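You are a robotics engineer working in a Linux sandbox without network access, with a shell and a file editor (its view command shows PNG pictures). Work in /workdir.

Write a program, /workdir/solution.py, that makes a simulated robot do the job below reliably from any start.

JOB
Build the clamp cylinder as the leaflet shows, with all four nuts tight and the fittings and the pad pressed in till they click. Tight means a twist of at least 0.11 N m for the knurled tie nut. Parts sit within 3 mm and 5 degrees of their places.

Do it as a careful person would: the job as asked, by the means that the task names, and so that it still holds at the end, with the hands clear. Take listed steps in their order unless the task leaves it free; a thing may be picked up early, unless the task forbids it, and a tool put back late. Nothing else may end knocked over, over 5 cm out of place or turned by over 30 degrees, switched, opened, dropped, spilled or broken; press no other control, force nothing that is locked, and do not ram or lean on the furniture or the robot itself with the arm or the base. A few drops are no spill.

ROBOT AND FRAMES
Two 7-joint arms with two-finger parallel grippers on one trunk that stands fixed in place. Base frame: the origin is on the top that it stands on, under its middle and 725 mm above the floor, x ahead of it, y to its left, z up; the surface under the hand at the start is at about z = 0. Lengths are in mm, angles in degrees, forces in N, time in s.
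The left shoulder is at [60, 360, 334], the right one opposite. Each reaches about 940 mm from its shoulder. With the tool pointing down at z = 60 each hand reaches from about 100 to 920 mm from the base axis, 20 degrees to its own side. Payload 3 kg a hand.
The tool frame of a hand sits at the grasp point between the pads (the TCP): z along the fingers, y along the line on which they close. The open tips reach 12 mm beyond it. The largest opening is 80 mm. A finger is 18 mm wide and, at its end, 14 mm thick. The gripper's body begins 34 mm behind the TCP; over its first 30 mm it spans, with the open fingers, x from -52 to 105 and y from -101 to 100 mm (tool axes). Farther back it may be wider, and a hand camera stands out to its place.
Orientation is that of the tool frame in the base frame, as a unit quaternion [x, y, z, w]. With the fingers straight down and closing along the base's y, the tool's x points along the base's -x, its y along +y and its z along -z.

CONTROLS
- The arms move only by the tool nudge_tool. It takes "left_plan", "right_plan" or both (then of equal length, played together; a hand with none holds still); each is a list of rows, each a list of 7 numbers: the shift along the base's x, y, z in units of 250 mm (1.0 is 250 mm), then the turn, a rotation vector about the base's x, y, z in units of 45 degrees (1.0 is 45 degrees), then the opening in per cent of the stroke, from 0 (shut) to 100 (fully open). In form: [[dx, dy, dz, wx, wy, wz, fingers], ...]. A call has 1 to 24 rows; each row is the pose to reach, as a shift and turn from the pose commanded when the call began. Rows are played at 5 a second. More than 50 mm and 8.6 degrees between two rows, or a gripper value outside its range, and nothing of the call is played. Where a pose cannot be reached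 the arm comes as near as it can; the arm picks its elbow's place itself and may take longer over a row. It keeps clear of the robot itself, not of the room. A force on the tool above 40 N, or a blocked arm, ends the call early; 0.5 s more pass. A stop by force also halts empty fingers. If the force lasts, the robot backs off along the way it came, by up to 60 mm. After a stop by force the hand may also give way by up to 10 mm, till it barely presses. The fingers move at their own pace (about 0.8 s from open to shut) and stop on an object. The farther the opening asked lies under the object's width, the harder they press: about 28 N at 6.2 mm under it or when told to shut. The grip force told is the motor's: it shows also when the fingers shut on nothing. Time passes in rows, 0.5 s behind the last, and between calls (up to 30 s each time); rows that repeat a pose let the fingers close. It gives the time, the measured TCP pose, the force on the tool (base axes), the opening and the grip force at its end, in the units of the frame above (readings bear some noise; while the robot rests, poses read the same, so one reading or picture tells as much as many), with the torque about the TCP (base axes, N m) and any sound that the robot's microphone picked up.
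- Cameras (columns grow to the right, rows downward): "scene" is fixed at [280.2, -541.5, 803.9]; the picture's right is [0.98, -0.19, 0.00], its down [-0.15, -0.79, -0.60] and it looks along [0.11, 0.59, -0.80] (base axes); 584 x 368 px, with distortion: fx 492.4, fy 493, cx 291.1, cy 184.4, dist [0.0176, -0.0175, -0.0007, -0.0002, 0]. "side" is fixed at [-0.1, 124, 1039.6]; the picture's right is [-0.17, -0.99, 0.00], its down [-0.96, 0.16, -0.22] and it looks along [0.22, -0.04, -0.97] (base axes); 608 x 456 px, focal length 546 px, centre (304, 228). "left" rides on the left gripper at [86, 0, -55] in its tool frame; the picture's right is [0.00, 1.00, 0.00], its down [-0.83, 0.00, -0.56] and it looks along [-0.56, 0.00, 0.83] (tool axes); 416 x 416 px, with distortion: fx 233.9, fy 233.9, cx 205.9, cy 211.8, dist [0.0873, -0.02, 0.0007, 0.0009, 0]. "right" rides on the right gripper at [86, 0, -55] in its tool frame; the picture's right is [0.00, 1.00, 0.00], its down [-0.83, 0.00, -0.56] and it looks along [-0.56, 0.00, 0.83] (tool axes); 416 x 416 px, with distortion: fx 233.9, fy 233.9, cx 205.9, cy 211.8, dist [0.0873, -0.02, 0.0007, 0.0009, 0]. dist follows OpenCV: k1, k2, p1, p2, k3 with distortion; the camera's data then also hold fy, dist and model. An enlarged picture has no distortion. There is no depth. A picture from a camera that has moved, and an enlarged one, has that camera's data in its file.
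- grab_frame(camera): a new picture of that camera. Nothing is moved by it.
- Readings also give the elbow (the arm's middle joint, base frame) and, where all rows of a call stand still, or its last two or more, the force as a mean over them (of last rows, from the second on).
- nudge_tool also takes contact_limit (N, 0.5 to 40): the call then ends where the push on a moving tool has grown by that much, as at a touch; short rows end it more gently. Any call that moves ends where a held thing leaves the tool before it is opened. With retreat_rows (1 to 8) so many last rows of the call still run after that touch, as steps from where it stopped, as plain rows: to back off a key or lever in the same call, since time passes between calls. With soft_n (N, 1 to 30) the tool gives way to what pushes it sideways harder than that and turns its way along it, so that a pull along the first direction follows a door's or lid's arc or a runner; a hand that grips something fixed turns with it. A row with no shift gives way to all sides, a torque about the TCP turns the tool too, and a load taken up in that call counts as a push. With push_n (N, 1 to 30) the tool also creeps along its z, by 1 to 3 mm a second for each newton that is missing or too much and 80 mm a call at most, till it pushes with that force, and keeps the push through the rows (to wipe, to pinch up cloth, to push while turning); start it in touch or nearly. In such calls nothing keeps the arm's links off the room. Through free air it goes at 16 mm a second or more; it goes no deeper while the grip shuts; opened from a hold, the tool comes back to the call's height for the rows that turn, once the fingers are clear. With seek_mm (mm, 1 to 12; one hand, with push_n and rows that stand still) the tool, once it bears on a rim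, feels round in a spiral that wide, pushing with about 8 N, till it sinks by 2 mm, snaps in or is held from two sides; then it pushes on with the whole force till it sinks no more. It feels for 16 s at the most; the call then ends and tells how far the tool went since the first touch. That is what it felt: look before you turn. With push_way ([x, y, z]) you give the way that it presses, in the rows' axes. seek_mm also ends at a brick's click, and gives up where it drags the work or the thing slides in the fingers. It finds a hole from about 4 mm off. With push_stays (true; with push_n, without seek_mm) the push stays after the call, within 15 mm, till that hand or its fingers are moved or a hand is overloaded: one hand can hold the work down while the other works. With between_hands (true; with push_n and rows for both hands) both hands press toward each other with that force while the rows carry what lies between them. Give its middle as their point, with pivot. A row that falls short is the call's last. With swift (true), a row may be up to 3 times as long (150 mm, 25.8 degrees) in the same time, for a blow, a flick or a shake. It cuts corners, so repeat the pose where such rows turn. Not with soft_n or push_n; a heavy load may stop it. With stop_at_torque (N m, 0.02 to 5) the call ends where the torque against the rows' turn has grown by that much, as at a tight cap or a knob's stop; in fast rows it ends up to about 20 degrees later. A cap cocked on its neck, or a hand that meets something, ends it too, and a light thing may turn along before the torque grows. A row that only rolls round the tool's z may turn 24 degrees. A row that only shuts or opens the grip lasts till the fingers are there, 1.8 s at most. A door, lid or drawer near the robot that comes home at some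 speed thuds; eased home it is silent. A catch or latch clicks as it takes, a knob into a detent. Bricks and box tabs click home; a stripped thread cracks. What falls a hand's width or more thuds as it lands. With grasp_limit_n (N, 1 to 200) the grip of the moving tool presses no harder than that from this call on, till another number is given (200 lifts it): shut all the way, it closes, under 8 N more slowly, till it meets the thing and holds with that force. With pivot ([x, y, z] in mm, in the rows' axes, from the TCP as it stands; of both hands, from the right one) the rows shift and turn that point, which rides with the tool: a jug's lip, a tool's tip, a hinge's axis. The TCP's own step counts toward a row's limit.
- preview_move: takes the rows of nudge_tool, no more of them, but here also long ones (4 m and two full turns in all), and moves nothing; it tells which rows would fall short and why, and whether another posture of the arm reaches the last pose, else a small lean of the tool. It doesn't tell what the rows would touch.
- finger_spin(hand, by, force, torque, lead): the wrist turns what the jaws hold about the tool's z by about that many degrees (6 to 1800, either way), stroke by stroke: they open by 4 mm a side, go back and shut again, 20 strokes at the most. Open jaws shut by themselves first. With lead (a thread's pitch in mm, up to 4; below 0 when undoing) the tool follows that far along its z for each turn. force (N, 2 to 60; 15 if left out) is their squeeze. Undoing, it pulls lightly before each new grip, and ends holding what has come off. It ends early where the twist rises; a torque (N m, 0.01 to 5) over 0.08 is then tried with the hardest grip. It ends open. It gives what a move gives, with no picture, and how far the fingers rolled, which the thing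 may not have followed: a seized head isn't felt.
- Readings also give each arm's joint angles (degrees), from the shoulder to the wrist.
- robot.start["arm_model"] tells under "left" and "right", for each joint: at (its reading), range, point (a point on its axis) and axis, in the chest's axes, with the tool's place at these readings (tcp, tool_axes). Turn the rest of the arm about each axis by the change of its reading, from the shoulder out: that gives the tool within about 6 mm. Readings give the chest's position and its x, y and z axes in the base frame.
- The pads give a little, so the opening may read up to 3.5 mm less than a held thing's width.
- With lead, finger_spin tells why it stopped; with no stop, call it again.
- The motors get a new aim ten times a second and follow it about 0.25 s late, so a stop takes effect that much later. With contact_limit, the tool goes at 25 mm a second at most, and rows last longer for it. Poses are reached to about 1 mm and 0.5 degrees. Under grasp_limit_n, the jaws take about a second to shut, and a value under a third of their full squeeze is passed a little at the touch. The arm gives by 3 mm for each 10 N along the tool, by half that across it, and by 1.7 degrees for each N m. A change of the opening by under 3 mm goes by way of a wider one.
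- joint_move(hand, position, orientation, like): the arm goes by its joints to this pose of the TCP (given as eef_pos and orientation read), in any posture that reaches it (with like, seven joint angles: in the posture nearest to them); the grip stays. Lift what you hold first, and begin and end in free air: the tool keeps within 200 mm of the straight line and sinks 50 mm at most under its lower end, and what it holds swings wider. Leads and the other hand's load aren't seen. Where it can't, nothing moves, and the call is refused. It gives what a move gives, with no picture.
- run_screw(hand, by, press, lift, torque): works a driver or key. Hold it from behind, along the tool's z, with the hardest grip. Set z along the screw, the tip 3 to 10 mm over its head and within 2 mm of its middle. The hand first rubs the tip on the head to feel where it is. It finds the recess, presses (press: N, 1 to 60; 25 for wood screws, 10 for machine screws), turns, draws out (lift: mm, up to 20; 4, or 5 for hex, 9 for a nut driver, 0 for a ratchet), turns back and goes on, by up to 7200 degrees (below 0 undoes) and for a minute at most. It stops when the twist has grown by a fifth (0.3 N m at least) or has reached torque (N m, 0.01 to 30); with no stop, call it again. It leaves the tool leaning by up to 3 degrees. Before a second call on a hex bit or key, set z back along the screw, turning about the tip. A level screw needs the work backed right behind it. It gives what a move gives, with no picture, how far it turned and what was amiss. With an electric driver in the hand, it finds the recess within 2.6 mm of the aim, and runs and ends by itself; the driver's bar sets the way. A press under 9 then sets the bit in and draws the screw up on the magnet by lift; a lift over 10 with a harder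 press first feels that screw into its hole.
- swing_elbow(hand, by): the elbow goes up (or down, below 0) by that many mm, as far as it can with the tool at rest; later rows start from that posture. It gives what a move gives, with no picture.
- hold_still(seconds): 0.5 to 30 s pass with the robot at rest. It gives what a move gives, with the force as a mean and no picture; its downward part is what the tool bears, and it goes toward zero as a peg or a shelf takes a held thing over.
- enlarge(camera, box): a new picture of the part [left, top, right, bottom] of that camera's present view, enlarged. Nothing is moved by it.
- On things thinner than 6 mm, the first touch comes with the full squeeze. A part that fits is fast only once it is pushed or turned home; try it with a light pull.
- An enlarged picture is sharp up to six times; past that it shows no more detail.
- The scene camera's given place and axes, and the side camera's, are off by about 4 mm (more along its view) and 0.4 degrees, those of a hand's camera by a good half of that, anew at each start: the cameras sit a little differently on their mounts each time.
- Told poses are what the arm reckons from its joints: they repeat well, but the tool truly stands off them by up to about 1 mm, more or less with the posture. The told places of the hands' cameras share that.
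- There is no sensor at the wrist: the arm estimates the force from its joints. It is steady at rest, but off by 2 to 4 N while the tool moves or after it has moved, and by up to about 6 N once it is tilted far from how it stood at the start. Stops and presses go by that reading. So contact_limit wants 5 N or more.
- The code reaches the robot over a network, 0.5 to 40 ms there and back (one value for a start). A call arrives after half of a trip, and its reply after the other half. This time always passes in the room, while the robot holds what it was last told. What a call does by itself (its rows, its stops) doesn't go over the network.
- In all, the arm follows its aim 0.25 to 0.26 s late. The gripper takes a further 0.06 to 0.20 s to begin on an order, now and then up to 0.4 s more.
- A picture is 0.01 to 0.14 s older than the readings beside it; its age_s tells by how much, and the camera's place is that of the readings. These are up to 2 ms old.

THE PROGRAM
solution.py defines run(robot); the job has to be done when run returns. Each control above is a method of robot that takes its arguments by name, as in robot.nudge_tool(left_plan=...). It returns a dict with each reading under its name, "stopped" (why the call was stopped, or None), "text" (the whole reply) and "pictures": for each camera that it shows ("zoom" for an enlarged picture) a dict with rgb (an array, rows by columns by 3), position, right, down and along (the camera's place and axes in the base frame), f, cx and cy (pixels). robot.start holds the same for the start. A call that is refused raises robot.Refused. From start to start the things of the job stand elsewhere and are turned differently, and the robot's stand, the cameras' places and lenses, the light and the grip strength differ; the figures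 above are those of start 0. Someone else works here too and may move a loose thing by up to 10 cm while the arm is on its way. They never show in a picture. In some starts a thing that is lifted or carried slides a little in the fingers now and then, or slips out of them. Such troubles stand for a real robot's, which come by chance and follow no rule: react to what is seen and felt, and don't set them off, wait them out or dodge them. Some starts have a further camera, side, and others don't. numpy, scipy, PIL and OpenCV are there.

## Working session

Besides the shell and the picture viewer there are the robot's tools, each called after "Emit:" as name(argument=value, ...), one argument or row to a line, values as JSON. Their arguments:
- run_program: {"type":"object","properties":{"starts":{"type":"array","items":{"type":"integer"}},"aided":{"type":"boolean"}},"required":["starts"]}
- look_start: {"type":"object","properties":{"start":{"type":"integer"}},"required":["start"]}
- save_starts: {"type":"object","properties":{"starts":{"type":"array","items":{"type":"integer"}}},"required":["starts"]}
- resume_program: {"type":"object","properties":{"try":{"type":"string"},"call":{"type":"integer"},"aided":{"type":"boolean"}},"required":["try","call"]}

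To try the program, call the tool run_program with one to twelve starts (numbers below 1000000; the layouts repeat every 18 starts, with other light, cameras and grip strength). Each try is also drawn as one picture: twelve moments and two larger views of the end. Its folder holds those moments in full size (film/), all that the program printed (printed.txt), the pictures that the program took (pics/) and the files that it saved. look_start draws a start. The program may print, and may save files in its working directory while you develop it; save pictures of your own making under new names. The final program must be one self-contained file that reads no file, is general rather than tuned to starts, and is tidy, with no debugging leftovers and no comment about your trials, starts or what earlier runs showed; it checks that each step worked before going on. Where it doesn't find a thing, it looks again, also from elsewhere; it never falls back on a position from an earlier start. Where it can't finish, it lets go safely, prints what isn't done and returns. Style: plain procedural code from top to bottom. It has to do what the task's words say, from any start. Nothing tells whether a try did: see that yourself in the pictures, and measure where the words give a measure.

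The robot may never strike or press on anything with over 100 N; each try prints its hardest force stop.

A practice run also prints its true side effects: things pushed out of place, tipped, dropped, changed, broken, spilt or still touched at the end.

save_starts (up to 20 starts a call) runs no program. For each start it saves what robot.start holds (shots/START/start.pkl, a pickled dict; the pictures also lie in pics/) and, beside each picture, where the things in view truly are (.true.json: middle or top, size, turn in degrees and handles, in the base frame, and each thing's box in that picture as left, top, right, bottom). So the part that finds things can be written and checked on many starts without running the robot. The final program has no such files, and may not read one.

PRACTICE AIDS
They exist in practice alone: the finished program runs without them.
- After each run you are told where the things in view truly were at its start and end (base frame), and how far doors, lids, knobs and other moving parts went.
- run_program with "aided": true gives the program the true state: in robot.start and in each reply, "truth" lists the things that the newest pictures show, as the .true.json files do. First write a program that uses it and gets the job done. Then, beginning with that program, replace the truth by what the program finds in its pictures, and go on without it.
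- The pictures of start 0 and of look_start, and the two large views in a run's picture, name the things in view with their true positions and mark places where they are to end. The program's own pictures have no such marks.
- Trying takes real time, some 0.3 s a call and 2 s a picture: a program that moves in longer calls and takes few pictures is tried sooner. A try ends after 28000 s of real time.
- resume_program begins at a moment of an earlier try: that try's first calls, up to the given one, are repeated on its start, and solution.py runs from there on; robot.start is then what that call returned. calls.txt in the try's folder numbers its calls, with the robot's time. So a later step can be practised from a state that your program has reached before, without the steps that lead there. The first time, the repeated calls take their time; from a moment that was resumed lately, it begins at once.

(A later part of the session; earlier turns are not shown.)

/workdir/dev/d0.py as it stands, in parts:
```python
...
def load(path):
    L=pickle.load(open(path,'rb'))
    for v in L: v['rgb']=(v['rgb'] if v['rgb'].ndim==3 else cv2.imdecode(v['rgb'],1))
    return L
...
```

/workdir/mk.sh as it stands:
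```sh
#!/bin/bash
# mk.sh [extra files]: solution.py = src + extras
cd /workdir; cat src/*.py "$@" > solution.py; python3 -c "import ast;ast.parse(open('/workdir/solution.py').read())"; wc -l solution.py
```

```bash
cd /workdir && cat dev/dbg.py && cat lg.sh ev.sh dr.sh && (time timeout 400 python dev/t4.py 2 9) 2>&1 | tail -50
```

```text
# ======== development only
import pickle,time,traceback
np.set_printoptions(precision=1,suppress=True,linewidth=200)
LOG=[];_T0=time.time();_C={}
def _p(*a): print('%6.1f'%_C['cell']['reading']['t'] if _C else '',*a)
def _pose(P): return '%s h%.0f l%.0f'%(P[:3,3],heading(P),lean(P))
_take=take_view
def take_view(cell,hand,box):
    v=_take(cell,hand,box); LOG.append(dict(v,rgb=v['rgb'].astype(np.uint8),side=hand,t=cell['reading']['t'],n=len(LOG),things=[dict(t) for t in cell['things']],built=[dict(b) for b in cell['built']],held=dict(cell['held'][hand] or {}),by=[f.name for f in traceback.extract_stack()[-6:-1]]));v['n']=len(LOG)-1;_C['calls']=_C.get('calls',0)+1;return v
_call=call
def call(cell,control,**k):
    _C['cell']=cell;_C['calls']=_C.get('calls',0)+1
    try: r=_call(cell,control,**k)
    except Setback as e: _p('   REFUSED',control,str(e)[:300]);raise
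    h=k.get('hand') or ('left' if 'left_plan' in k else 'right')
    if control!='hold_still':
        _p('   #%d'%_C['calls'],h[0],control[:5],len(k.get(h+'_plan',[])),{a:b for a,b in k.items() if a in('contact_limit','push_n','seek_mm','stop_at_torque')} or '',r[h+'_eef_pos'],'F',r[h+'_contact_force'],'w',r[h+'_width'],r[h+'_grip_force'],np.array(r[h+'_joint angles']).astype(int),r.get('heard') or '',(r['stopped'] or '')[11:110])
    if 'crack' in str(r.get('heard')): _ev('CRACK')
    if r.get('truth'): _C['truth']=r['truth']
    return r
def _wrap(name,after=None,before=None):
    f=globals()[name]
    def g(*a,**k):
        t=time.time()
        if before: _p(name,before(*a,**k))
        try: r=f(*a,**k)
        except (Setback,NotDone) as e:
            if not hasattr(e,'told'): e.told=1;_p('!! %s in %s: %s'%(type(e).__name__,name,e));_C.setdefault('events',[]).append('%.0f %s: %s'%(_C['cell']['reading']['t'],_C.get('kind'),e))
            raise
        if after: _p(' ',name,after(r,*a,**k),'(%.1fs)'%(time.time()-t))
        return r
    globals()[name]=g
def _mark(cell,tag):
    _C['kind']=tag
    pickle.dump({k:v for k,v in cell.items() if k not in('robot','reading')},open('cell_%d.pkl'%_C.get('calls',0),'wb'))
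    return '========== %s call %d real %.0f'%(tag,_C.get('calls',0),time.time()-_T0)
_wrap('recognise',lambda r,c,v,kinds,px,lv:'v%d %s %s -> %s'%(v['n'],kinds,[int(x) for x in lv],r and (r['kind'],round(r['support'],2),_pose(r['pose']))))
_wrap('find_leaflet',lambda r,v:(round(r['support'],2),r['pose'] is not None and _pose(r['pose'])))
_wrap('forget',lambda r,c,t:t['kind'])
_wrap('calibrate_camera',lambda r,c,h:(step_between(CAMERA,c['mount'][h])))
_wrap('plan_transfer',lambda r,c,t,g:r and (r['hand'],round(r['cost']),'tilt %.0f'%(180-lean(r['hold'])),_pose(t['pose'])))
_wrap('route',lambda r,c,h,g:r and len(r))
_wrap('is_workable',lambda r,c,p:(r,_pose(p)))
_cg=check_grip
def check_grip(c,h):
    b=c['held'][h]['pose'];_cg(c,h)
    if c['held'][h]['pose'] is not b: _ev('SLIDE %s'%step_between(b,c['held'][h]['pose']))
def _ev(x): _p('!!',x);_C.setdefault('events',[]).append('%.0f %s: %s'%(_C['cell']['reading']['t'],_C.get('kind'),x))
_wrap('check_grip')
_wrap('is_seated',lambda r,*a:r or _ev('NOT SEEN SEATED'))
_wrap('fit_in_views',lambda r,v,s,p,*a:(_pose(r),step_between(p,r)))
_wrap('line_up',lambda r,*a:_pose(r))
_wrap('lower',lambda r,c,h,s,z,sl:'want %.1f got %.1f off %s'%(z,height_over(c,h,s),((tool_pose(c,h)@c['held'][h]['pose'])-s)[:2,3]))
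_wrap('centre_on_nut',lambda r,c,p:'gap %.2f axis %s'%(r,p['axis'][:3,3]))
_wrap('add_part',None,lambda c,s:_mark(c,s['kind']))
_wrap('place_foot',None,lambda c:_mark(c,'foot'))
_wrap('go_to_nut',lambda r,*a:(r['hand'],r['half'],r['bias']),lambda c,n:_mark(c,'turning'))
for _n in ('travel','pick_up','set_in','put_down','make_handy','run_down','tighten','find','give_back','fetch','do_step','close_in','take_hold','slide_foot','locate_foot'): _wrap(_n)
_wrap('look_over',None,lambda c,s:s)
_wrap('vantage_near',lambda r,c,h,t:(step_between(t,r)[:2],round(foot_in_sight(c,h,r),2)))
_wrap('make_handy',None,lambda c,t:_pose(t['pose']))
_wrap('put_down',None,lambda c,h,g:_pose(g))
_fit=fit_shape
def fit_shape(view,shape,pose,*a,**k):
    r=_fit(view,shape,pose,*a,**k);who=traceback.extract_stack()[-2].name
    if who not in('<genexpr>','<listcomp>'): _p('    fit',who,'v%s'%view.get('n'),'%.2f'%r[1],step_between(pose,r[0]))
    return r
_run=run
def run(robot):
    try: _run(robot)
    except Exception: traceback.print_exc(file=__import__('sys').stdout);_C.setdefault('events',[]).append(traceback.format_exc()[-400:])
    finally:
        for v in LOG: v['rgb']=cv2.imencode('.png',v['rgb'])[1]
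        pickle.dump(LOG,open('log.pkl','wb'))
    print(' '*3000)
    print('END t=%.0f real=%.0f built=%d'%(_C['cell']['reading']['t'],time.time()-_T0,len(_C['cell']['built'])),_C.get('events',[])[:8])
#!/bin/bash
# lg.sh run from to [pattern to drop]
awk -v a=$2 -v b=$3 '$1+0>=a && $1+0<=b' runs/$1/printed.txt | grep -vE "route|fit locate|${4:-zzzz}" | sed -E 's/\[ *-?[0-9]+( +-?[0-9]+){6}\]//; s/array//; s/\(0\.0s\)//; s/the force on the tool changed by as much.*/CONTACT/; s/contact_limit/cl/; s/ \((left|right) hand\)//' | tr -s ' ' | cut -c1-170
#!/bin/bash
# ev.sh run: steps and events
for d in runs/$1*; do echo "== $d"; grep -E "=====|!!|Not done|could not|not parked" $d/printed.txt | awk '/=====/{printf "%d:%s ",$1,substr($4,1,4);next} {printf "\n   %s\n",substr($0,1,130)}' | grep -v '^$' | head -${2:-14}; done
#!/bin/bash
# dr.sh run t0 t1: the story of a recovery
awk -v a=$2 -v b=$3 '$1+0>=a && $1+0<=b' runs/$1/printed.txt | grep -E "!!|TRUTH.*[0-9]|recognise.*${4:--> \(}|plan_transfer|fit close_in|put_down|look_over" | sed -E 's/\([0-9.]+s\)//; s/Setback in //; s/recognise/rec/; s/plan_transfer/plan/' | tr -s ' ' | uniq -f1 | cut -c1-150
layout 2 [316. 116.]
    check 3s
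    red fitting [451.  84.] RELAY ('right', 12, array([370.,   0.]))
    gask R c17, barr R c16, pist R24 c18, buff L51 c43, head L24 c29, bush R c25, nut R c16, (R0 46), nut R c17, (R0 46), nut R12 c20, (R0 46), nut R c18, (R0 46), red  R42 c46, blue R c16, pad R c13 39s
layout 9 [319.   8.]
    check 4s
    red fitting [ 417.54 -144.11] RELAY None
    red fitting NO PLAN
    gask R c22, barr R c16, pist R c14, buff R24 c23, head L24 c25, bush L51 c40, nut L c17, (L0 46), nut R c19, (R0 46), nut L-12 c24, (L0 46), nut L c16, (R0 46), blue L c19, pad R c17 37s

real	1m16.453s
user	1m15.722s
sys	0m0.494s
```

```bash
cd /workdir && cat dev/t4.py; ls shots | head -30; python - <<'E'
import json,glob
for f in sorted(glob.glob('shots/9/pics/*scene*.true.json')):
    d=json.load(open(f))
    for t in (d if isinstance(d,list) else d.get('things',d)):
        print(t)
E
```

```text
exec(open('/workdir/dev/d0.py').read())
import os
def fake_cell(i):
    d=pickle.load(open(f'/workdir/shots/{i%18}/start.pkl','rb'))
    cell={"reading":dict(d),"heard":"","lens":d["pictures"],"arm":{h:read_arm(d,h) for h in HANDS},"mount":dict.fromkeys(HANDS,CAMERA),"opening":dict.fromkeys(HANDS,OPEN),"held":dict.fromkeys(HANDS),"table colour":{},"things":[],"built":[],"unreached":[],"last seen":{},"mistaken":[]}
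    for k,P,t in true_things(i):
        if k=='leaflet': P=P@turn(z=90)@shift(-96.5)@LEAFLET_SLOPE
        if t['tilt']>45 and k!='leaflet': P=shift(*t['centre'][:2])@turn(z=LY)@shift(-15.5)@resting_poses(k)[1]
        if k!='gasket rest': cell['things'].append({'kind':k,'pose':P,'support':.7})
        if k=='gasket': cell['things'].append({'kind':'gasket rest','pose':shift(z=-12)@P@turn(z=90),'support':.7})
    return cell
LY=144
def put(cell,h,T,q0=None):
    q,s=postures_for(cell['arm'][h],[T]);q=q if q0 is None else [q0];r=cell['reading']
    r[h+'_eef_pos']=T[:3,3];r[h+'_orientation']=Rotation.from_matrix(T[:3,:3]).as_quat();r[h+'_joint angles']=q[0];r[h+'_width']=cell['opening'][h]
def travel(cell,h,goal,q0=None):
    if is_at(cell,h,goal): return ''
    t=time.time();p=route(cell,h,goal);put(cell,h,goal,q0)
    if p is None: print('    NO ROUTE',h,goal[:3,3]);return 'X'
    return '%d/%d(%.1fs)'%(len(p),max(q[2,3] for q in p),time.time()-t)
if __name__=='__main__':
  for i in ([int(a) for a in sys.argv[1:]] or range(18)):
    cell=fake_cell(i);print('layout',i,things_of(cell,'foot')[0]['pose'][:2,3]);out=[];T0=time.time()
    for h,x,y,z,a,b in LOOKOUTS[:2]: put(cell,h,shift(x,y,z)@pointing_down(a,b))
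    foot=things_of(cell,'foot')[0]
    if not is_workable(cell,foot['pose']):
        for n,P in enumerate(itertools.islice(better_places(cell,foot),25)):
            if is_workable(cell,P):
                pl=plan_slide(cell,foot,P);print('    FOOT',n,step_between(foot['pose'],P),pl and (pl['hand'],pl['cost'],round(np.degrees(np.arcsin(pl['hold'][2,0])))),round(time.time()-T0))
                if pl: foot['pose']=P;break
    print('    check %.0fs'%(time.time()-T0))
    if os.environ.get('FOOT'): continue
    for step in STACK+NUTS+CLICKED:
        k=step['kind'];foot=things_of(cell,'foot')[0]
        if not things_of(cell,k): out.append(k+' none');cell['built'].append(dict(step));continue
        thing=things_of(cell,k)[0];t=time.time()
        goals=alike(k,foot['pose']@shift(*step['at'][:2],step['let go']))
        plan=plan_transfer(cell,thing,goals) if lean(thing['pose'])<45 else None
        if plan is None:
            p2=plan_transfer(cell,thing,free_places(cell,k,0,thing))
            print('   ',k,thing['pose'][:2,3],'RELAY',p2 and (p2['hand'],round(p2['cost']),p2['goal'][:2,3]))
            if p2: thing['pose']=p2['goal'];plan=plan_transfer(cell,thing,goals)
        if plan is None: print('   ',k,'NO PLAN');cell['built'].append(dict(step));continue
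        h=plan['hand'];hold=plan['hold'];dt=time.time()-t
        take_over(cell,h);cell['opening'][h]=GRIPS[k][1]+FINGER_ROOM
        r1=travel(cell,h,shift(z=80)@plan['start']@hold);cell['opening'][h]=GRIPS[k][1];put(cell,h,shift(z=30)@plan['start']@hold);forget(cell,thing)
        cell['held'][h]={'kind':k,'pose':inverse(hold)}
        r2=travel(cell,h,shift(z=step['entry']-step['let go']+50)@plan['goal']@hold);cell['held'][h]=None
        cell['built'].append(dict(step))
        T=plan['goal']@hold;put(cell,h,shift(z=max(35,150-T[2,3]))@T)
        tilt=round(np.degrees(np.arcsin(hold[2,0])))
        out.append('%s %s%s c%.0f'%(k[:4],h[0].upper(),tilt or '',plan['cost'])+(' %.1fs %s %s'%(dt,r1,r2) if len(sys.argv)==2 else ''))
        if k=='nut':
            cell['built'][-1]['at']=step['at']-[0,0,6]
            try: q=plan_turning(cell,cell['built'][-1]);out.append('(%s%d %d)'%(q['hand'][0].upper(),round(180-lean(q['axis'])),q['half']))
            except TypeError: out.append('(NOTURN)')
    print('   ',', '.join(out),'%.0fs'%(time.time()-T0),flush=True)
0
1
10
11
12
13
14
15
16
17
2
3
4
5
6
7
8
9
{'name': 'cylinder foot', 'centre': [319.0, 8.0, 60.0], 'size': [140.0, 90.0, 119.0], 'yaw': 63.0, 'tilt': 0, 'foot_top_z': [0.0, 119.0], 'box': [253, 163, 310, 235]}
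{'name': 'barrel gasket', 'centre': [252.0, 222.0, 14.0], 'size': [49.0, 49.0, 4.0], 'yaw': -87.0, 'tilt': 0, 'foot_top_z': [12.0, 16.0], 'box': [243, 155, 261, 165]}
{'name': 'cylinder barrel', 'centre': [399.0, 145.0, 30.0], 'size': [46.0, 46.0, 60.0], 'yaw': -128.0, 'tilt': 0, 'foot_top_z': [0.0, 60.0], 'box': [300, 154, 318, 182]}
{'name': 'piston', 'centre': [252.0, 305.0, 50.0], 'size': [39.0, 38.0, 100.0], 'yaw': 34.0, 'tilt': 0, 'foot_top_z': [0.0, 100.0], 'box': [245, 117, 259, 151]}
{'name': 'buffer ring', 'centre': [145.0, -42.0, 5.0], 'size': [28.0, 28.0, 10.0], 'yaw': -15.0, 'tilt': 0, 'foot_top_z': [0.0, 10.0], 'box': [199, 223, 212, 235]}
{'name': 'cylinder head', 'centre': [212.0, -141.0, 10.0], 'size': [91.0, 58.0, 20.0], 'yaw': 98.0, 'tilt': 0, 'foot_top_z': [0.0, 20.0], 'box': [220, 238, 253, 279]}
{'name': 'rod bush', 'centre': [580.0, 40.0, 11.0], 'size': [25.0, 24.0, 22.0], 'yaw': 62.0, 'tilt': 0, 'foot_top_z': [0.0, 22.0], 'box': [382, 188, 392, 200]}
{'name': 'knurled tie nut', 'centre': [458.0, 139.0, 7.0], 'size': [15.0, 15.0, 14.0], 'yaw': 63.0, 'tilt': 0, 'foot_top_z': [0.0, 14.0], 'box': [328, 172, 334, 179]}
{'name': 'knurled tie nut', 'centre': [234.0, 117.0, 7.0], 'size': [15.0, 15.0, 14.0], 'yaw': -170.0, 'tilt': 0, 'foot_top_z': [0.0, 14.0], 'box': [243, 180, 249, 188]}
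{'name': 'knurled tie nut', 'centre': [222.0, -310.0, 7.0], 'size': [15.0, 15.0, 14.0], 'yaw': 152.0, 'tilt': 0, 'foot_top_z': [0.0, 14.0], 'box': [235, 323, 244, 335]}
{'name': 'knurled tie nut', 'centre': [375.0, -170.0, 7.0], 'size': [15.0, 15.0, 14.0], 'yaw': 112.0, 'tilt': 0, 'foot_top_z': [0.0, 14.0], 'box': [312, 259, 320, 269]}
{'name': 'red air fitting', 'centre': [405.0, -135.0, 8.0], 'size': [15.0, 15.0, 31.0], 'yaw': -126.0, 'tilt': 90, 'foot_top_z': [-2.0, 17.0], 'box': [320, 245, 335, 255]}
{'name': 'blue air fitting', 'centre': [422.0, 60.0, 16.0], 'size': [15.0, 15.0, 31.0], 'yaw': 29.0, 'tilt': 0, 'foot_top_z': [0.0, 31.0], 'box': [318, 184, 325, 197]}
{'name': 'pressure pad', 'centre': [329.0, 162.0, 9.0], 'size': [26.0, 26.0, 18.0], 'yaw': 24.0, 'tilt': 0, 'foot_top_z': [0.0, 18.0], 'box': [278, 167, 286, 177]}
{'name': 'cylinder leaflet', 'centre': [588.0, 289.0, 133.0], 'size': [420.0, 193.0, 265.0], 'yaw': -88.0, 'tilt': 0, 'foot_top_z': [0.0, 265.0], 'box': [322, 32, 424, 191]}
{'name': 'fitting block', 'centre': [443.0, -129.0, 10.0], 'size': [140.0, 44.0, 20.0], 'yaw': -91.0, 'tilt': 0, 'foot_top_z': [0.0, 20.0], 'box': [330, 221, 363, 275]}
```

```bash
cd /workdir && ./mk.sh dev/dbg.py
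```

```text
2060 solution.py
```

Emit:
run_program(
  starts=[117,113,114,116,120,121,122,123],
)

```text
start 117: the program ran to its end; ended at 889 s after 562 calls; force stops 0; side effects: none; picture: runs/035_start117/film.png
truly, at the start (base frame, mm): cylinder foot middle [319.0, 8.0, 60.0], turned 63.0 degrees; barrel gasket middle [252.0, 222.0, 14.0], turned -87.0 degrees; cylinder barrel middle [399.0, 145.0, 30.0], turned -128.0 degrees; piston middle [252.0, 305.0, 50.0], turned 34.0 degrees; buffer ring middle [145.0, -42.0, 5.0], turned -15.0 degrees; cylinder head middle [212.0, -141.0, 10.0], turned 98.0 degrees; rod bush middle [580.0, 40.0, 11.0], turned 62.0 degrees; knurled tie nut middle [458.0, 139.0, 7.0], turned 63.0 degrees; knurled tie nut middle [234.0, 117.0, 7.0], turned -170.0 degrees; knurled tie nut middle [222.0, -310.0, 7.0], turned 152.0 degrees; knurled tie nut middle [375.0, -170.0, 7.0], turned 112.0 degrees; red air fitting middle [405.0, -135.0, 8.0], turned -126.0 degrees; blue air fitting middle [422.0, 60.0, 16.0], turned 29.0 degrees; pressure pad middle [329.0, 162.0, 9.0], turned 24.0 degrees; cylinder leaflet middle [588.0, 289.0, 133.0], turned -88.0 degrees; fitting block middle [443.0, -129.0, 10.0], turned -91.0 degrees
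truly, at the end (base frame, mm): cylinder foot middle [321.0, 5.0, 60.0], turned 57.0 degrees; barrel gasket middle [320.0, 6.0, 32.0], turned -146.0 degrees; cylinder barrel middle [320.0, 5.0, 64.0], turned -161.0 degrees; piston middle [320.0, 5.0, 90.0], turned -30.0 degrees; buffer ring middle [321.0, 5.0, 61.0], turned 21.0 degrees; cylinder head middle [329.0, 19.0, 100.0], turned 57.0 degrees; rod bush middle [320.0, 5.0, 109.0], turned 41.0 degrees; knurled tie nut middle [350.0, 12.0, 117.0], turned 35.0 degrees; knurled tie nut middle [314.0, 34.0, 117.0], turned 157.0 degrees; knurled tie nut middle [327.0, -24.0, 117.0], turned -179.0 degrees; knurled tie nut middle [292.0, -1.0, 117.0], turned 62.0 degrees; red air fitting middle [294.0, -37.0, 36.0], turned -146.0 degrees; blue air fitting middle [348.0, 47.0, 115.0], turned 36.0 degrees; pressure pad middle [320.0, 5.0, 139.0], turned -18.0 degrees; cylinder leaflet middle [588.0, 289.0, 133.0], turned -88.0 degrees
                                                                                                                                                                                                                                                                                                                                                                                                                                                                                                                                                                                                                                                                                                                                                                                                                                                                                                                                                                                                                                                                                                                                                                                                                                                                                                                                                                                                                                                        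                                                                                                                                                                                                                                                                                                                                                                                                                                                                                                                                                                                                                                                                                                                                                                                                                                                                                                                                                                                                                                                                                                           
END t=889 real=1846 built=13 []

start 113: the program ran to its end; ended at 936 s after 572 calls; force stops 0; side effects: none; picture: runs/035_start113/film.png
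truly, at the start (base frame, mm): cylinder foot middle [308.0, -37.0, 60.0], turned -129.0 degrees; barrel gasket middle [314.0, 160.0, 14.0], turned -62.0 degrees; cylinder barrel middle [302.0, 330.0, 30.0], turned -80.0 degrees; piston middle [131.0, 22.0, 50.0], turned -86.0 degrees; buffer ring middle [432.0, 313.0, 5.0], turned 153.0 degrees; cylinder head middle [59.0, -131.0, 10.0], turned 153.0 degrees; rod bush middle [581.0, -153.0, 11.0], turned -113.0 degrees; knurled tie nut middle [421.0, -91.0, 7.0], turned 105.0 degrees; knurled tie nut middle [436.0, -139.0, 7.0], turned -42.0 degrees; knurled tie nut middle [228.0, -187.0, 7.0], turned 175.0 degrees; knurled tie nut middle [162.0, -68.0, 7.0], turned 72.0 degrees; red air fitting middle [370.0, -174.0, 16.0], turned -126.0 degrees; blue air fitting middle [241.0, -153.0, 16.0], turned -6.0 degrees; pressure pad middle [434.0, 227.0, 9.0], turned 161.0 degrees; cylinder leaflet middle [609.0, 214.0, 133.0], turned -88.0 degrees; fitting block middle [445.0, -250.0, 10.0], turned -90.0 degrees
truly, at the end (base frame, mm): cylinder foot middle [309.0, -38.0, 60.0], turned -133.0 degrees; barrel gasket middle [309.0, -37.0, 32.0], turned -55.0 degrees; cylinder barrel middle [309.0, -38.0, 64.0], turned -84.0 degrees; piston middle [309.0, -37.0, 90.0], turned -74.0 degrees; buffer ring middle [309.0, -38.0, 61.0], turned 166.0 degrees; cylinder head middle [298.0, -50.0, 100.0], turned -133.0 degrees; rod bush middle [309.0, -38.0, 109.0], turned 131.0 degrees; knurled tie nut middle [279.0, -39.0, 117.0], turned 146.0 degrees; knurled tie nut middle [338.0, -36.0, 117.0], turned -130.0 degrees; knurled tie nut middle [307.0, -8.0, 117.0], turned 144.0 degrees; knurled tie nut middle [310.0, -67.0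, 117.0], turned -24.0 degrees; red air fitting middle [343.0, -1.0, 36.0], turned -97.0 degrees; blue air fitting middle [276.0, -74.0, 115.0], turned -67.0 degrees; pressure pad middle [309.0, -37.0, 139.0], turned 117.0 degrees
                                                                                                                                                                                                                                                                                                                                                                                                                                                                                                                                                                                                                                                                                                                                                                                                                                                                                                                                                                                                                                                                                                                                                                                                                                                                                                                                                                                                                                                                                                                                                                                                                                                                                                                                                                                                                                                                                                                                                                                                                                                                                                                                                                                                                                                         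                                                                                                                                                                                                                                                            
END t=936 real=2028 built=13 ['232 head: the fingers do not get to the part']

start 114: the program ran to its end; ended at 1814 s after 1128 calls; force stops 0; side effects: none; picture: runs/035_start114/film.png
truly, at the start (base frame, mm): cylinder foot middle [194.0, 62.0, 60.0], turned -176.0 degrees; barrel gasket middle [222.0, 220.0, 14.0], turned -128.0 degrees; cylinder barrel middle [93.0, 155.0, 30.0], turned 106.0 degrees; piston middle [467.0, 220.0, 50.0], turned 88.0 degrees; buffer ring middle [407.0, 363.0, 5.0], turned 118.0 degrees; cylinder head middle [100.0, -195.0, 10.0], turned 139.0 degrees; rod bush middle [311.0, -150.0, 11.0], turned -91.0 degrees; knurled tie nut middle [355.0, -46.0, 7.0], turned -3.0 degrees; knurled tie nut middle [532.0, -112.0, 7.0], turned -99.0 degrees; knurled tie nut middle [217.0, -171.0, 7.0], turned -105.0 degrees; knurled tie nut middle [234.0, -96.0, 7.0], turned 94.0 degrees; red air fitting middle [550.0, -48.0, 16.0], turned -10.0 degrees; blue air fitting middle [368.0, 203.0, 16.0], turned 25.0 degrees; pressure pad middle [439.0, 34.0, 9.0], turned 38.0 degrees; fitting block middle [445.0, -150.0, 10.0], turned -90.0 degrees; cylinder leaflet middle [629.0, 250.0, 133.0], turned -90.0 degrees
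truly, at the end (base frame, mm): cylinder foot middle [193.0, 62.0, 60.0], turned -177.0 degrees; barrel gasket middle [194.0, 62.0, 32.0], turned -107.0 degrees; cylinder barrel middle [193.0, 61.0, 64.0], turned 116.0 degrees; piston middle [193.0, 61.0, 90.0], turned 113.0 degrees; buffer ring middle [194.0, 61.0, 61.0], turned -153.0 degrees; cylinder head middle [177.0, 61.0, 100.0], turned -177.0 degrees; rod bush middle [193.0, 61.0, 109.0], turned 159.0 degrees; knurled tie nut middle [173.0, 40.0, 117.0], turned -5.0 degrees; knurled tie nut middle [215.0, 42.0, 117.0], turned -131.0 degrees; knurled tie nut middle [171.0, 82.0, 117.0], turned 178.0 degrees; knurled tie nut middle [213.0, 84.0, 117.0], turned 93.0 degrees; red air fitting middle [243.0, 64.0, 36.0], turned 55.0 degrees; blue air fitting middle [144.0, 59.0, 115.0], turned 70.0 degrees; pressure pad middle [193.0, 61.0, 139.0], turned 82.0 degrees
                                                                                                                                                                                                                                                                                                                                                                                                                                                                                                                                                                                                                                                                                                                                                                                                                                                                                                                                                                                                                                                                                                                                                                                                                                                                                                                                                                                                                                                                                                                     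                                                                                                                                                                                                                                                                                                                                                                                                                                                                                                                                                                                                                                                                                                     
END t=1814 real=3153 built=13 ['740 nut: the hand was stopped on its way', '835 nut: NOT SEEN SEATED', '972 turning: the nut has come off its rod', '1038 turning: the nut has come off its rod', '1098 turning: the nut has come off its rod', '1159 turning: the nut has come off its rod', '1224 turning: the nut has come off its rod', '1277 nut: NOT SEEN SEATED']

start 116: the program ran to its end; ended at 864 s after 531 calls; force stops 0; side effects: none; picture: runs/035_start116/film.png
truly, at the start (base frame, mm): cylinder foot middle [434.0, 230.0, 60.0], turned -89.0 degrees; barrel gasket middle [212.0, 45.0, 14.0], turned -81.0 degrees; cylinder barrel middle [263.0, -61.0, 30.0], turned -28.0 degrees; piston middle [268.0, 242.0, 50.0], turned 107.0 degrees; buffer ring middle [347.0, 304.0, 5.0], turned 75.0 degrees; cylinder head middle [412.0, -92.0, 10.0], turned -103.0 degrees; rod bush middle [207.0, -148.0, 11.0], turned 93.0 degrees; knurled tie nut middle [337.0, -55.0, 7.0], turned 155.0 degrees; knurled tie nut middle [333.0, -212.0, 7.0], turned 140.0 degrees; knurled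 tie nut middle [234.0, -267.0, 7.0], turned 149.0 degrees; knurled tie nut middle [316.0, -162.0, 7.0], turned -3.0 degrees; red air fitting middle [527.0, -119.0, 16.0], turned 46.0 degrees; blue air fitting middle [339.0, -290.0, 16.0], turned -120.0 degrees; pressure pad middle [461.0, 68.0, 9.0], turned -12.0 degrees; cylinder leaflet middle [621.0, 150.0, 133.0], turned -88.0 degrees; fitting block middle [445.0, -250.0, 10.0], turned -90.0 degrees
truly, at the end (base frame, mm): cylinder foot middle [432.0, 230.0, 60.0], turned -95.0 degrees; barrel gasket middle [432.0, 230.0, 32.0], turned -76.0 degrees; cylinder barrel middle [433.0, 230.0, 64.0], turned -97.0 degrees; piston middle [433.0, 230.0, 90.0], turned 82.0 degrees; buffer ring middle [433.0, 230.0, 61.0], turned 70.0 degrees; cylinder head middle [431.0, 214.0, 100.0], turned -96.0 degrees; rod bush middle [432.0, 231.0, 109.0], turned 84.0 degrees; knurled tie nut middle [452.0, 207.0, 117.0], turned 175.0 degrees; knurled tie nut middle [455.0, 249.0, 117.0], turned -161.0 degrees; knurled tie nut middle [410.0, 211.0, 117.0], turned 119.0 degrees; knurled tie nut middle [413.0, 253.0, 117.0], turned -7.0 degrees; red air fitting middle [437.0, 280.0, 36.0], turned -128.0 degrees; blue air fitting middle [428.0, 181.0, 115.0], turned -127.0 degrees; pressure pad middle [433.0, 230.0, 139.0], turned -18.0 degrees
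                                                                                                                                                                                                                                                                                                                                                                                                                                                                                                                                                                                                                                                                                                                                                                                                                                                                                                                                                                                                                                                                                                                                                                                                                                                                                                                                                                                                                                                                                                                                                                                                                                                                                                                                                                                                                                                                                                                                                                                                                                                                                                                                                                                                                                                                                                                                                                                                                                                                                                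                      
END t=864 real=1853 built=13 ['208 head: the part lies the other way round']

start 120: the program ran to its end; ended at 918 s after 572 calls; force stops 0; side effects: none; picture: runs/035_start120/film.png
truly, at the start (base frame, mm): cylinder foot middle [151.0, -84.0, 60.0], turned 10.0 degrees; barrel gasket middle [363.0, 211.0, 14.0], turned -107.0 degrees; cylinder barrel middle [509.0, 77.0, 30.0], turned -27.0 degrees; piston middle [279.0, 156.0, 50.0], turned -27.0 degrees; buffer ring middle [179.0, 236.0, 5.0], turned 52.0 degrees; cylinder head middle [320.0, -96.0, 10.0], turned -6.0 degrees; rod bush middle [479.0, -220.0, 11.0], turned -54.0 degrees; knurled tie nut middle [441.0, 138.0, 7.0], turned 16.0 degrees; knurled tie nut middle [227.0, -192.0, 7.0], turned 169.0 degrees; knurled tie nut middle [497.0, -7.0, 7.0], turned 151.0 degrees; knurled tie nut middle [533.0, -156.0, 7.0], turned -41.0 degrees; red air fitting middle [223.0, 31.0, 16.0], turned 29.0 degrees; blue air fitting middle [396.0, 59.0, 16.0], turned -17.0 degrees; pressure pad middle [262.0, 336.0, 9.0], turned -139.0 degrees; cylinder leaflet middle [579.0, 350.0, 133.0], turned -88.0 degrees; fitting block middle [445.0, -100.0, 10.0], turned -90.0 degrees
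truly, at the end (base frame, mm): cylinder foot middle [197.0, -94.0, 60.0], turned 107.0 degrees; barrel gasket middle [198.0, -94.0, 32.0], turned -72.0 degrees; cylinder barrel middle [197.0, -94.0, 64.0], turned -61.0 degrees; piston middle [197.0, -94.0, 90.0], turned 19.0 degrees; buffer ring middle [197.0, -94.0, 61.0], turned 69.0 degrees; cylinder head middle [193.0, -78.0, 100.0], turned 106.0 degrees; rod bush middle [198.0, -94.0, 109.0], turned 167.0 degrees; knurled tie nut middle [211.0, -68.0, 117.0], turned -116.0 degrees; knurled tie nut middle [223.0, -108.0, 117.0], turned -160.0 degrees; knurled tie nut middle [171.0, -80.0, 117.0], turned 64.0 degrees; knurled tie nut middle [183.0, -120.0, 117.0], turned -120.0 degrees; red air fitting middle [212.0, -142.0, 36.0], turned -53.0 degrees; blue air fitting middle [183.0, -46.0, 115.0], turned -41.0 degrees; pressure pad middle [197.0, -94.0, 139.0], turned -53.0 degrees; cylinder leaflet middle [579.0, 350.0, 133.0], turned -88.0 degrees
                                                                                                                                                                                                                                                                                                                                                                                                                                                                                                                                                                                                                                                                                                                                                                                                                                                                                                                                                                                                                                                                                                                                                                                                                                                                                                                                                                                                                               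                                                                                                                                                                                                                                                                                                                                                                                                                                                                                                                                                                                                                                                                                                                                                                                                                                                                                                                                                                                                                        
END t=918 real=1915 built=13 ['111 gasket: the part is no longer where it was seen', '147 barrel: the part is no longer where it was seen']

start 121: the program ran to its end; ended at 869 s after 554 calls; force stops 0; side effects: none; picture: runs/035_start121/film.png
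truly, at the start (base frame, mm): cylinder foot middle [270.0, -78.0, 60.0], turned 166.0 degrees; barrel gasket middle [143.0, 50.0, 14.0], turned -81.0 degrees; cylinder barrel middle [430.0, -60.0, 30.0], turned 90.0 degrees; piston middle [197.0, 208.0, 50.0], turned -160.0 degrees; buffer ring middle [280.0, 85.0, 5.0], turned 8.0 degrees; cylinder head middle [573.0, -223.0, 10.0], turned -81.0 degrees; rod bush middle [341.0, -274.0, 11.0], turned -24.0 degrees; knurled tie nut middle [393.0, -127.0, 7.0], turned 95.0 degrees; knurled tie nut middle [438.0, -126.0, 7.0], turned 123.0 degrees; knurled tie nut middle [275.0, -193.0, 7.0], turned 180.0 degrees; knurled tie nut middle [391.0, -197.0, 7.0], turned 8.0 degrees; red air fitting middle [366.0, -411.0, 16.0], turned 124.0 degrees; blue air fitting middle [447.0, -3.0, 16.0], turned 3.0 degrees; pressure pad middle [285.0, 207.0, 9.0], turned 108.0 degrees; cylinder leaflet middle [629.0, 150.0, 133.0], turned -90.0 degrees; fitting block middle [445.0, -250.0, 10.0], turned -90.0 degrees
truly, at the end (base frame, mm): cylinder foot middle [267.0, -79.0, 60.0], turned 165.0 degrees; barrel gasket middle [268.0, -79.0, 32.0], turned -37.0 degrees; cylinder barrel middle [268.0, -79.0, 64.0], turned 75.0 degrees; piston middle [268.0, -80.0, 90.0], turned -103.0 degrees; buffer ring middle [267.0, -81.0, 61.0], turned 18.0 degrees; cylinder head middle [251.0, -75.0, 100.0], turned 165.0 degrees; rod bush middle [268.0, -80.0, 109.0], turned -111.0 degrees; knurled tie nut middle [282.0, -104.0, 117.0], turned 72.0 degrees; knurled tie nut middle [253.0, -53.0, 117.0], turned 158.0 degrees; knurled tie nut middle [293.0, -64.0, 117.0], turned -132.0 degrees; knurled tie nut middle [242.0, -93.0, 117.0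], turned -6.0 degrees; red air fitting middle [316.0, -92.0, 36.0], turned 49.0 degrees; blue air fitting middle [219.0, -66.0, 115.0], turned -38.0 degrees; pressure pad middle [268.0, -80.0, 139.0], turned 35.0 degrees
                                                                                                                                                                                                                                                                                                                                                                                                                                                                                                                                                                                                                                                                                                                                                                                                                                                                                                                                                                                                                                                                                                                                                                                                                                                                                                                                                                                                                                                                                                                                                                                                                                                                                                                                                                                                                                                                                                                                                                                                                                                                                                                                                                                                                                                                  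                                                                                                                                                                                                                                               
END t=868 real=1860 built=13 ['497 nut: the part is no longer where it was seen']

start 122: the program ran to its end; ended at 850 s after 532 calls; force stops 0; side effects: none; picture: runs/035_start122/film.png
truly, at the start (base frame, mm): cylinder foot middle [312.0, 285.0, 60.0], turned 3.0 degrees; barrel gasket middle [303.0, 394.0, 14.0], turned -121.0 degrees; cylinder barrel middle [380.0, 556.0, 30.0], turned -177.0 degrees; piston middle [318.0, 170.0, 50.0], turned 76.0 degrees; buffer ring middle [167.0, 315.0, 5.0], turned -43.0 degrees; cylinder head middle [99.0, 121.0, 10.0], turned 140.0 degrees; rod bush middle [459.0, 180.0, 11.0], turned 16.0 degrees; knurled tie nut middle [281.0, 85.0, 7.0], turned 76.0 degrees; knurled tie nut middle [490.0, -92.0, 7.0], turned 163.0 degrees; knurled tie nut middle [294.0, -85.0, 7.0], turned 80.0 degrees; knurled tie nut middle [290.0, 16.0, 7.0], turned -168.0 degrees; red air fitting middle [102.0, 199.0, 16.0], turned -162.0 degrees; blue air fitting middle [173.0, 234.0, 16.0], turned 129.0 degrees; pressure pad middle [400.0, 414.0, 9.0], turned -32.0 degrees; cylinder leaflet middle [623.0, 393.0, 133.0], turned -89.0 degrees; fitting block middle [445.0, 50.0, 10.0], turned -90.0 degrees
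truly, at the end (base frame, mm): cylinder foot middle [376.0, 281.0, 60.0], turned -22.0 degrees; barrel gasket middle [377.0, 282.0, 32.0], turned -113.0 degrees; cylinder barrel middle [376.0, 282.0, 64.0], turned 131.0 degrees; piston middle [376.0, 281.0, 90.0], turned 103.0 degrees; buffer ring middle [419.0, 254.0, 17.0], turned -153.0 degrees; cylinder head middle [391.0, 276.0, 100.0], turned -22.0 degrees; rod bush middle [376.0, 281.0, 109.0], turned -19.0 degrees; knurled tie nut middle [365.0, 308.0, 117.0], turned 112.0 degrees; knurled tie nut middle [388.0, 254.0, 117.0], turned 178.0 degrees; knurled tie nut middle [349.0, 270.0, 117.0], turned 21.0 degrees; knurled tie nut middle [404.0, 293.0, 117.0], turned -166.0 degrees; red air fitting middle [330.0, 300.0, 36.0], turned 65.0 degrees; blue air fitting middle [422.0, 263.0, 115.0], turned 107.0 degrees; pressure pad middle [376.0, 281.0, 139.0], turned -84.0 degrees; cylinder leaflet middle [623.0, 393.0, 133.0], turned -89.0 degrees; gasket rest middle [303.0, 394.0, 6.0], turned -121.0 degrees
                                                                                                                                                                                                                                                                                                                                                                                                                                                                                                                                                                                                                                                                                                                                                                                                                                                                                                                                                                                                                                                                                                                                                                                                                                                                                                                                                                  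                                                                                                                                                                                                                                                                                                                                                                                                                                                                                                                                                                                                                                                                                                                                                                                                                                                                                                                                                                                                                                                                               
END t=850 real=1801 built=13 ['217 buffer ring: SLIDE [ -3.3   0.1   1.9  -0.  -15.4   0. ]', '294 nut: the part is no longer where it was seen']

start 123: the program ran to its end; ended at 908 s after 591 calls; force stops 1, the hardest at 40 N; side effects: none; picture: runs/035_start123/film.png
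truly, at the start (base frame, mm): cylinder foot middle [270.0, -10.0, 60.0], turned -113.0 degrees; barrel gasket middle [215.0, 140.0, 14.0], turned -89.0 degrees; cylinder barrel middle [335.0, 228.0, 30.0], turned -81.0 degrees; piston middle [445.0, 158.0, 50.0], turned -65.0 degrees; buffer ring middle [364.0, 350.0, 5.0], turned 50.0 degrees; cylinder head middle [123.0, -96.0, 10.0], turned -111.0 degrees; rod bush middle [510.0, -117.0, 11.0], turned -4.0 degrees; knurled tie nut middle [313.0, -130.0, 7.0], turned 83.0 degrees; knurled tie nut middle [455.0, 74.0, 7.0], turned -175.0 degrees; knurled tie nut middle [377.0, -148.0, 7.0], turned 158.0 degrees; knurled tie nut middle [627.0, -101.0, 7.0], turned 48.0 degrees; red air fitting middle [207.0, -180.0, 16.0], turned -104.0 degrees; blue air fitting middle [389.0, -1.0, 16.0], turned -91.0 degrees; pressure pad middle [297.0, 115.0, 9.0], turned 42.0 degrees; cylinder leaflet middle [629.0, 250.0, 133.0], turned -90.0 degrees; fitting block middle [445.0, -150.0, 10.0], turned -90.0 degrees
truly, at the end (base frame, mm): cylinder foot middle [268.0, -11.0, 60.0], turned -114.0 degrees; barrel gasket middle [268.0, -10.0, 32.0], turned -100.0 degrees; cylinder barrel middle [268.0, -11.0, 64.0], turned -115.0 degrees; piston middle [269.0, -11.0, 90.0], turned -86.0 degrees; buffer ring middle [269.0, -11.0, 61.0], turned 48.0 degrees; cylinder head middle [261.0, -25.0, 100.0], turned -114.0 degrees; rod bush middle [268.0, -11.0, 109.0], turned 138.0 degrees; knurled tie nut middle [240.0, -21.0, 117.0], turned 117.0 degrees; knurled tie nut middle [278.0, -38.0, 117.0], turned 173.0 degrees; knurled tie nut middle [295.0, 0.0, 117.0], turned 141.0 degrees; knurled tie nut middle [257.0, 17.0,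 117.0], turned -51.0 degrees; red air fitting middle [288.0, 35.0, 36.0], turned -7.0 degrees; blue air fitting middle [247.0, -56.0, 115.0], turned -61.0 degrees; pressure pad middle [269.0, -11.0, 139.0], turned 30.0 degrees
                                                                                                                                                                                                                                                                                                                                                                                                                                                                                                                                                                                                                                                                                                                                                                                                                                                                                                                                                                                                                                                                                                                                                                                                                                                                                                                                                                                                                                                                                                                                                                                                                                                                                                                                                                                                                                                                                                                                                                                                                                                                                                                                                                                                                                                            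                                                                                                                                                   
END t=908 real=2129 built=13 ['224 head: the part lies the other way round', '304 nut: the hand was stopped on its way', '527 turning: the hand was stopped while it turned a nut']
```

```bash
cd /workdir && ./lg.sh 035_start122 195 262
```

```text
 195.1 #116 r nudge 5 {'cl': 6} [379.4, 280.8, 132.8] F [0.4, 0.2, 2.6] w 11.6 42.8 
 195.1 lower want 0.0 got 0.3 off [ 0.3 -0. ] (10.8s)
 196.6 #117 r nudge 1 [378.9, 281.3, 131.8] F [1.1, 0.2, 1.7] w 23.6 0.2 
 197.7 #118 r nudge 3 [379.3, 281.0, 176.6] F [0.8, 0.9, -1.1] w 23.6 0.2 
 197.7 fit_in_views ('[379.1 281.5 0. ] h-21 l0', ([ 0. , 0.2, -0.4, 0. , 0. , -0.1])) 
 197.7 fit is_seated v63 0.49 [ 0.3 1.1 0. 0. 0. -0. ]
 197.7 is_seated True (4.0s)
 197.7 add_part ========== buffer ring call 120 real 547
 197.7 plan_transfer ('right', 112, 'tilt 30', '[168. 316.6 0. ] h1 l0') (1.5s)
 203.4 #121 r nudge 16 [178.2, 313.6, 96.0] F [0.5, 0.6, 1.1] w 39.6 0.1 
 205.2 #122 r joint 0 [178.0, 313.8, 95.8] F [-0.6, -2.0, -0.3] w 39.6 0.1 
 205.2 recognise v65 ['nut', 'pad'] [0] -> None (1.8s)
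 205.2 recognise v66 ['nut'] [0] -> None (0.6s)
 205.2 recognise v67 ['nut'] [0] -> None (0.6s)
 205.2 fit close_in v68 0.65 [ 0.4 -0.9 0. 0. 0. 0.1]
 205.2 fit_in_views ('[168.5 315.8 0. ] h161 l0', ([0., 0., 0., 0., 0., 0.])) 
 209.7 #128 r nudge 6 [178.5, 312.2, 31.8] F [0.8, -0.8, 2.6] w 39.6 0.1 
 209.7 fit close_in v69 0.67 [-1.2 0.2 0. 0. 0. 0. ]
 209.7 fit_in_views ('[167.8 315.8 0. ] h161 l0', ([ 0.5, -0.2, 0. , 0. , 0. , -0. ])) (0.1s)
 211.2 #130 r nudge 4 {'cl': 8} [178.5, 312.3, 15.4] F [1.7, -0.8, 4.3] w 39.6 0.0 
 213.1 #131 r nudge 2 [178.3, 311.3, 15.4] F [1.2, -1.5, 5.4] w 26.6 6.4 
 213.1 forget buffer ring 
 213.1 fit check_grip v70 0.63 [ 1.5 0.3 -1.1 0. 0.4 -0. ]
 214.3 #133 r nudge 3 [177.6, 311.9, 44.5] F [0.9, -0.8, -1.7] w 26.8 6.1 
 214.3 vantage_near (([0., 0.]), np.float64(0.84)) (0.1s)
 217.4 #134 r nudge 11 [389.8, 276.5, 205.4] F [-0.3, -1.7, 0.4] w 26.6 6.1 
 217.4 fit_in_views ('[380.7 281.5 -0.2] h-21 l0', ([-0., 0., 0., 0., 0., -0.])) 
 217.4 fit check_grip v72 0.11 [-0.8 0.1 0.4 -0. -4. 0. ]
 217.4 fit check_grip v72 0.37 [ 2.5 0.1 3.4 0. 2.6 -0. ]
 217.4 fit check_grip v72 0.36 [ 0.7 0.2 2.7 -0. -3.2 0. ]
 217.4 fit check_grip v72 0.14 [ 0.3 0.2 0.7 0. 0.2 -0. ]
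 217.4 fit check_grip v72 0.15 [-1.3 0. -2.9 0. 1. -0. ]
 217.4 fit check_grip v72 0.13 [-0.8 -0.2 -2.7 0. 2.5 -0. ]
 217.4 fit check_grip v72 0.27 [-1.6 -0.2 -2.7 0. 0.1 -0. ]
 217.4 fit check_grip v72 0.07 [ 0.7 -0.2 0.7 0. 0.8 -0. ]
 217.4 !! SLIDE [ -3.3 0.1 1.9 -0. -15.4 0. ]
 219.7 #137 r nudge 6 [390.6, 278.7, 166.9] F [2.0, 0.3, 4.2] w 26.6 6.3 
 219.7 fit_in_views ('[380.3 281.6 -0.4] h-21 l0', ([ 0. , -0. , -0.1, 0. , 0. , -0. ])) (0.1s)
 219.7 fit_in_views ('[380.4 281.8 39.6] h-21 l0', ([ 0.1, 0.2, 0. , 0. , 0. , -0. ])) 
 220.7 #139 r nudge 1 [390.3, 277.8, 166.2] F [2.5, 0.4, 5.5] w 26.8 6.3 
 220.7 line_up [380.4 281.8 55.6] h159 l0 (14.2s)
 223.2 #140 r nudge 11 {'cl': 6} [390.6, 277.4, 142.8] F [0.8, 0.2, 2.2] w 26.9 7.0 row 9: CONTACT
 224.3 #141 r nudge 3 {'push_n': 9} [390.8, 277.7, 140.5] F [1.3, -0.1, 6.3] w 26.9 6.9 
 225.4 #142 r nudge 3 {'cl': 6} [390.8, 277.3, 131.1] F [2.2, 0.6, 3.6] w 26.9 7.3 
 225.4 lower want 59.0 got 56.7 off [ 0.6 -0.6] (9.8s)
 226.4 #143 r nudge 1 [390.5, 277.5, 131.5] F [1.7, 1.1, 3.3] w 39.8 0.1 
 227.5 #144 r nudge 3 [390.2, 277.5, 176.5] F [1.1, 0.7, 1.1] w 39.8 0.1 
 227.5 fit_in_views ('[379.9 282. 0.6] h-21 l0', ([-0., 0., -0., 0., 0., -0.])) (0.1s)
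 227.5 fit is_seated v75 0.35 [ 1.6 -0.6 -0. 0. 0. 0. ]
 227.5 is_seated True (2.8s)
 227.5 add_part ========== head call 146 real 606
 227.5 plan_transfer ('right', 58, 'tilt 0', '[113. 112.3 -0. ] h140 l0') (4.9s)
 235.2 #147 r nudge 10 [127.3, 130.4, 98.8] F [-0.6, -0.1, 1.5] w 70.0 0.1 
 235.2 fit close_in v77 0.84 [ 0.1 -0.7 0. 0. 0. -0.2]
 235.2 fit_in_views ('[113.1 111.7 -0. ] h140 l0', ([0., 0., 0., 0., 0., 0.])) 
 237.1 #151 r nudge 5 [128.3, 129.7, 38.7] F [1.3, 0.0, 1.5] w 70.0 0.1 
 237.1 fit close_in v79 0.82 [ 0.1 0.1 0. 0. 0. -0.1]
 237.1 fit_in_views ('[113.1 111.7 -0. ] h140 l0', ([-0.1, -0.1, 0. , 0. , 0. , 0.1])) (0.1s)
 238.6 #153 r nudge 4 {'cl': 8} [127.5, 129.0, 19.2] F [1.8, 1.4, 1.4] w 70.0 0.1 
 240.4 #154 r nudge 2 [127.6, 128.6, 19.1] F [1.4, 1.1, 1.2] w 57.7 42.8 
 240.4 forget head 
 240.4 fit check_grip v80 0.80 [-0.2 0.2 -0.1 -0. 0.2 0. ]
 241.7 #156 r nudge 3 [127.1, 128.9, 49.3] F [0.9, 1.6, -2.4] w 57.7 42.6 
 241.7 vantage_near (([0., 0.]), np.float64(1.0)) (0.1s)
 247.1 #157 r nudge 23 [371.9, 261.6, 209.8] F [-1.8, -0.7, 0.6] w 57.7 42.9 
 248.8 #158 r joint 0 [372.4, 261.4, 209.9] F [0.9, 0.5, -1.1] w 57.7 42.9 
 248.8 fit_in_views ('[379.1 281.6 -0.4] h-21 l0', ([ 0.1, 0. , 0.1, 0. , 0. , -0. ])) (0.1s)
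 248.8 fit check_grip v82 0.49 [-0.3 -0. 0.2 -0. 0.4 -0. ]
 248.8 fit check_grip v82 0.07 [ 0.2 0. 6.9 -0. 0.6 -0. ]
 248.8 fit check_grip v82 0.18 [-0. -0.1 -1.9 0. -0.3 -0. ]
 248.8 fit check_grip v82 0.14 [ 0.2 0.1 4.9 -0. 0.9 -0. ]
 248.8 fit check_grip v82 0.49 [-0.3 -0. 0.2 -0. 0.4 -0. ]
 248.8 fit check_grip v82 0.28 [-0.9 -0.1 -0. 0. -1.2 -0. ]
 248.8 fit check_grip v82 0.07 [-0.4 -0.2 -0.3 0. -0.7 -0. ]
 248.8 fit check_grip v82 0.18 [ 0.2 -0.3 1.8 -0. 0.3 0. ]
 250.9 #161 r nudge 4 [370.1, 260.9, 166.7] F [1.0, 0.2, 0.0] w 57.7 42.9 
 250.9 fit_in_views ('[379.1 281.9 -0.3] h-21 l0', ([ 0. , -0.2, 0. , 0. , 0. , -0. ])) (0.1s)
 252.0 #163 r nudge 1 [371.4, 260.8, 163.9] F [0.1, 0.2, -0.8] w 57.7 42.8 
 252.0 line_up [379.1 281.9 89.7] h-21 l0 (20.5s)
 255.1 #164 r nudge 19 {'cl': 6} [370.7, 261.3, 134.8] F [-0.5, -0.9, -0.6] w 57.7 42.8 row 12: CONTACT
 256.2 #165 r nudge 3 {'push_n': 9} [370.9, 261.7, 134.8] F [-0.4, -2.6, 7.2] w 57.7 43.2 
 261.0 #166 r nudge 3 {'push_n': 9, 'seek_mm': 3} [371.0, 259.6, 109.1] F [-0.8, 0.0, 1.9] w 57.7 42.7 row 3: it sank and bears again, or is held from two sides; the comm
 261.0 lower want 0.0 got 0.6 off [ 0.3 -1.4] (16.8s)
```

```bash
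cd /workdir && cat dev/show.py && python dev/show.py 035_start122 69 70 72 73 74 75
```

```text
# show.py run n n n: logged views with what recognise made of them
exec(open('/workdir/dev/d0.py').read())
import re
run=sys.argv[1];L=load('/workdir/runs/%s/log.pkl'%run);txt=open('/workdir/runs/%s/printed.txt'%run).read();T=[]
for n in map(int,sys.argv[2:]):
    v=L[n];im=v['rgb'].copy()
    m=re.search(r"recognise v%d .*-> \('([a-z ]+)', ([\d.]+), '\[([^\]]+)\] h(-?\d+) l(\d+)"%n,txt)
    if m:
        k=m[1];P=shift(*map(float,m[3].split()))@turn(z=float(m[4]))@turn(y=float(m[5])*(-1 if k=='head' else 1))
        draw(im,v,outline(SHAPES[k],P,eye_of(v),v['hand']))
    cv2.putText(im,'%d %s'%(n,m and m[1]+' '+m[2]),(5,15),0,.5,(255,255,0));T.append(cv2.resize(im,(340,340),interpolation=cv2.INTER_AREA))
save(T,min(4,len(T)))
```

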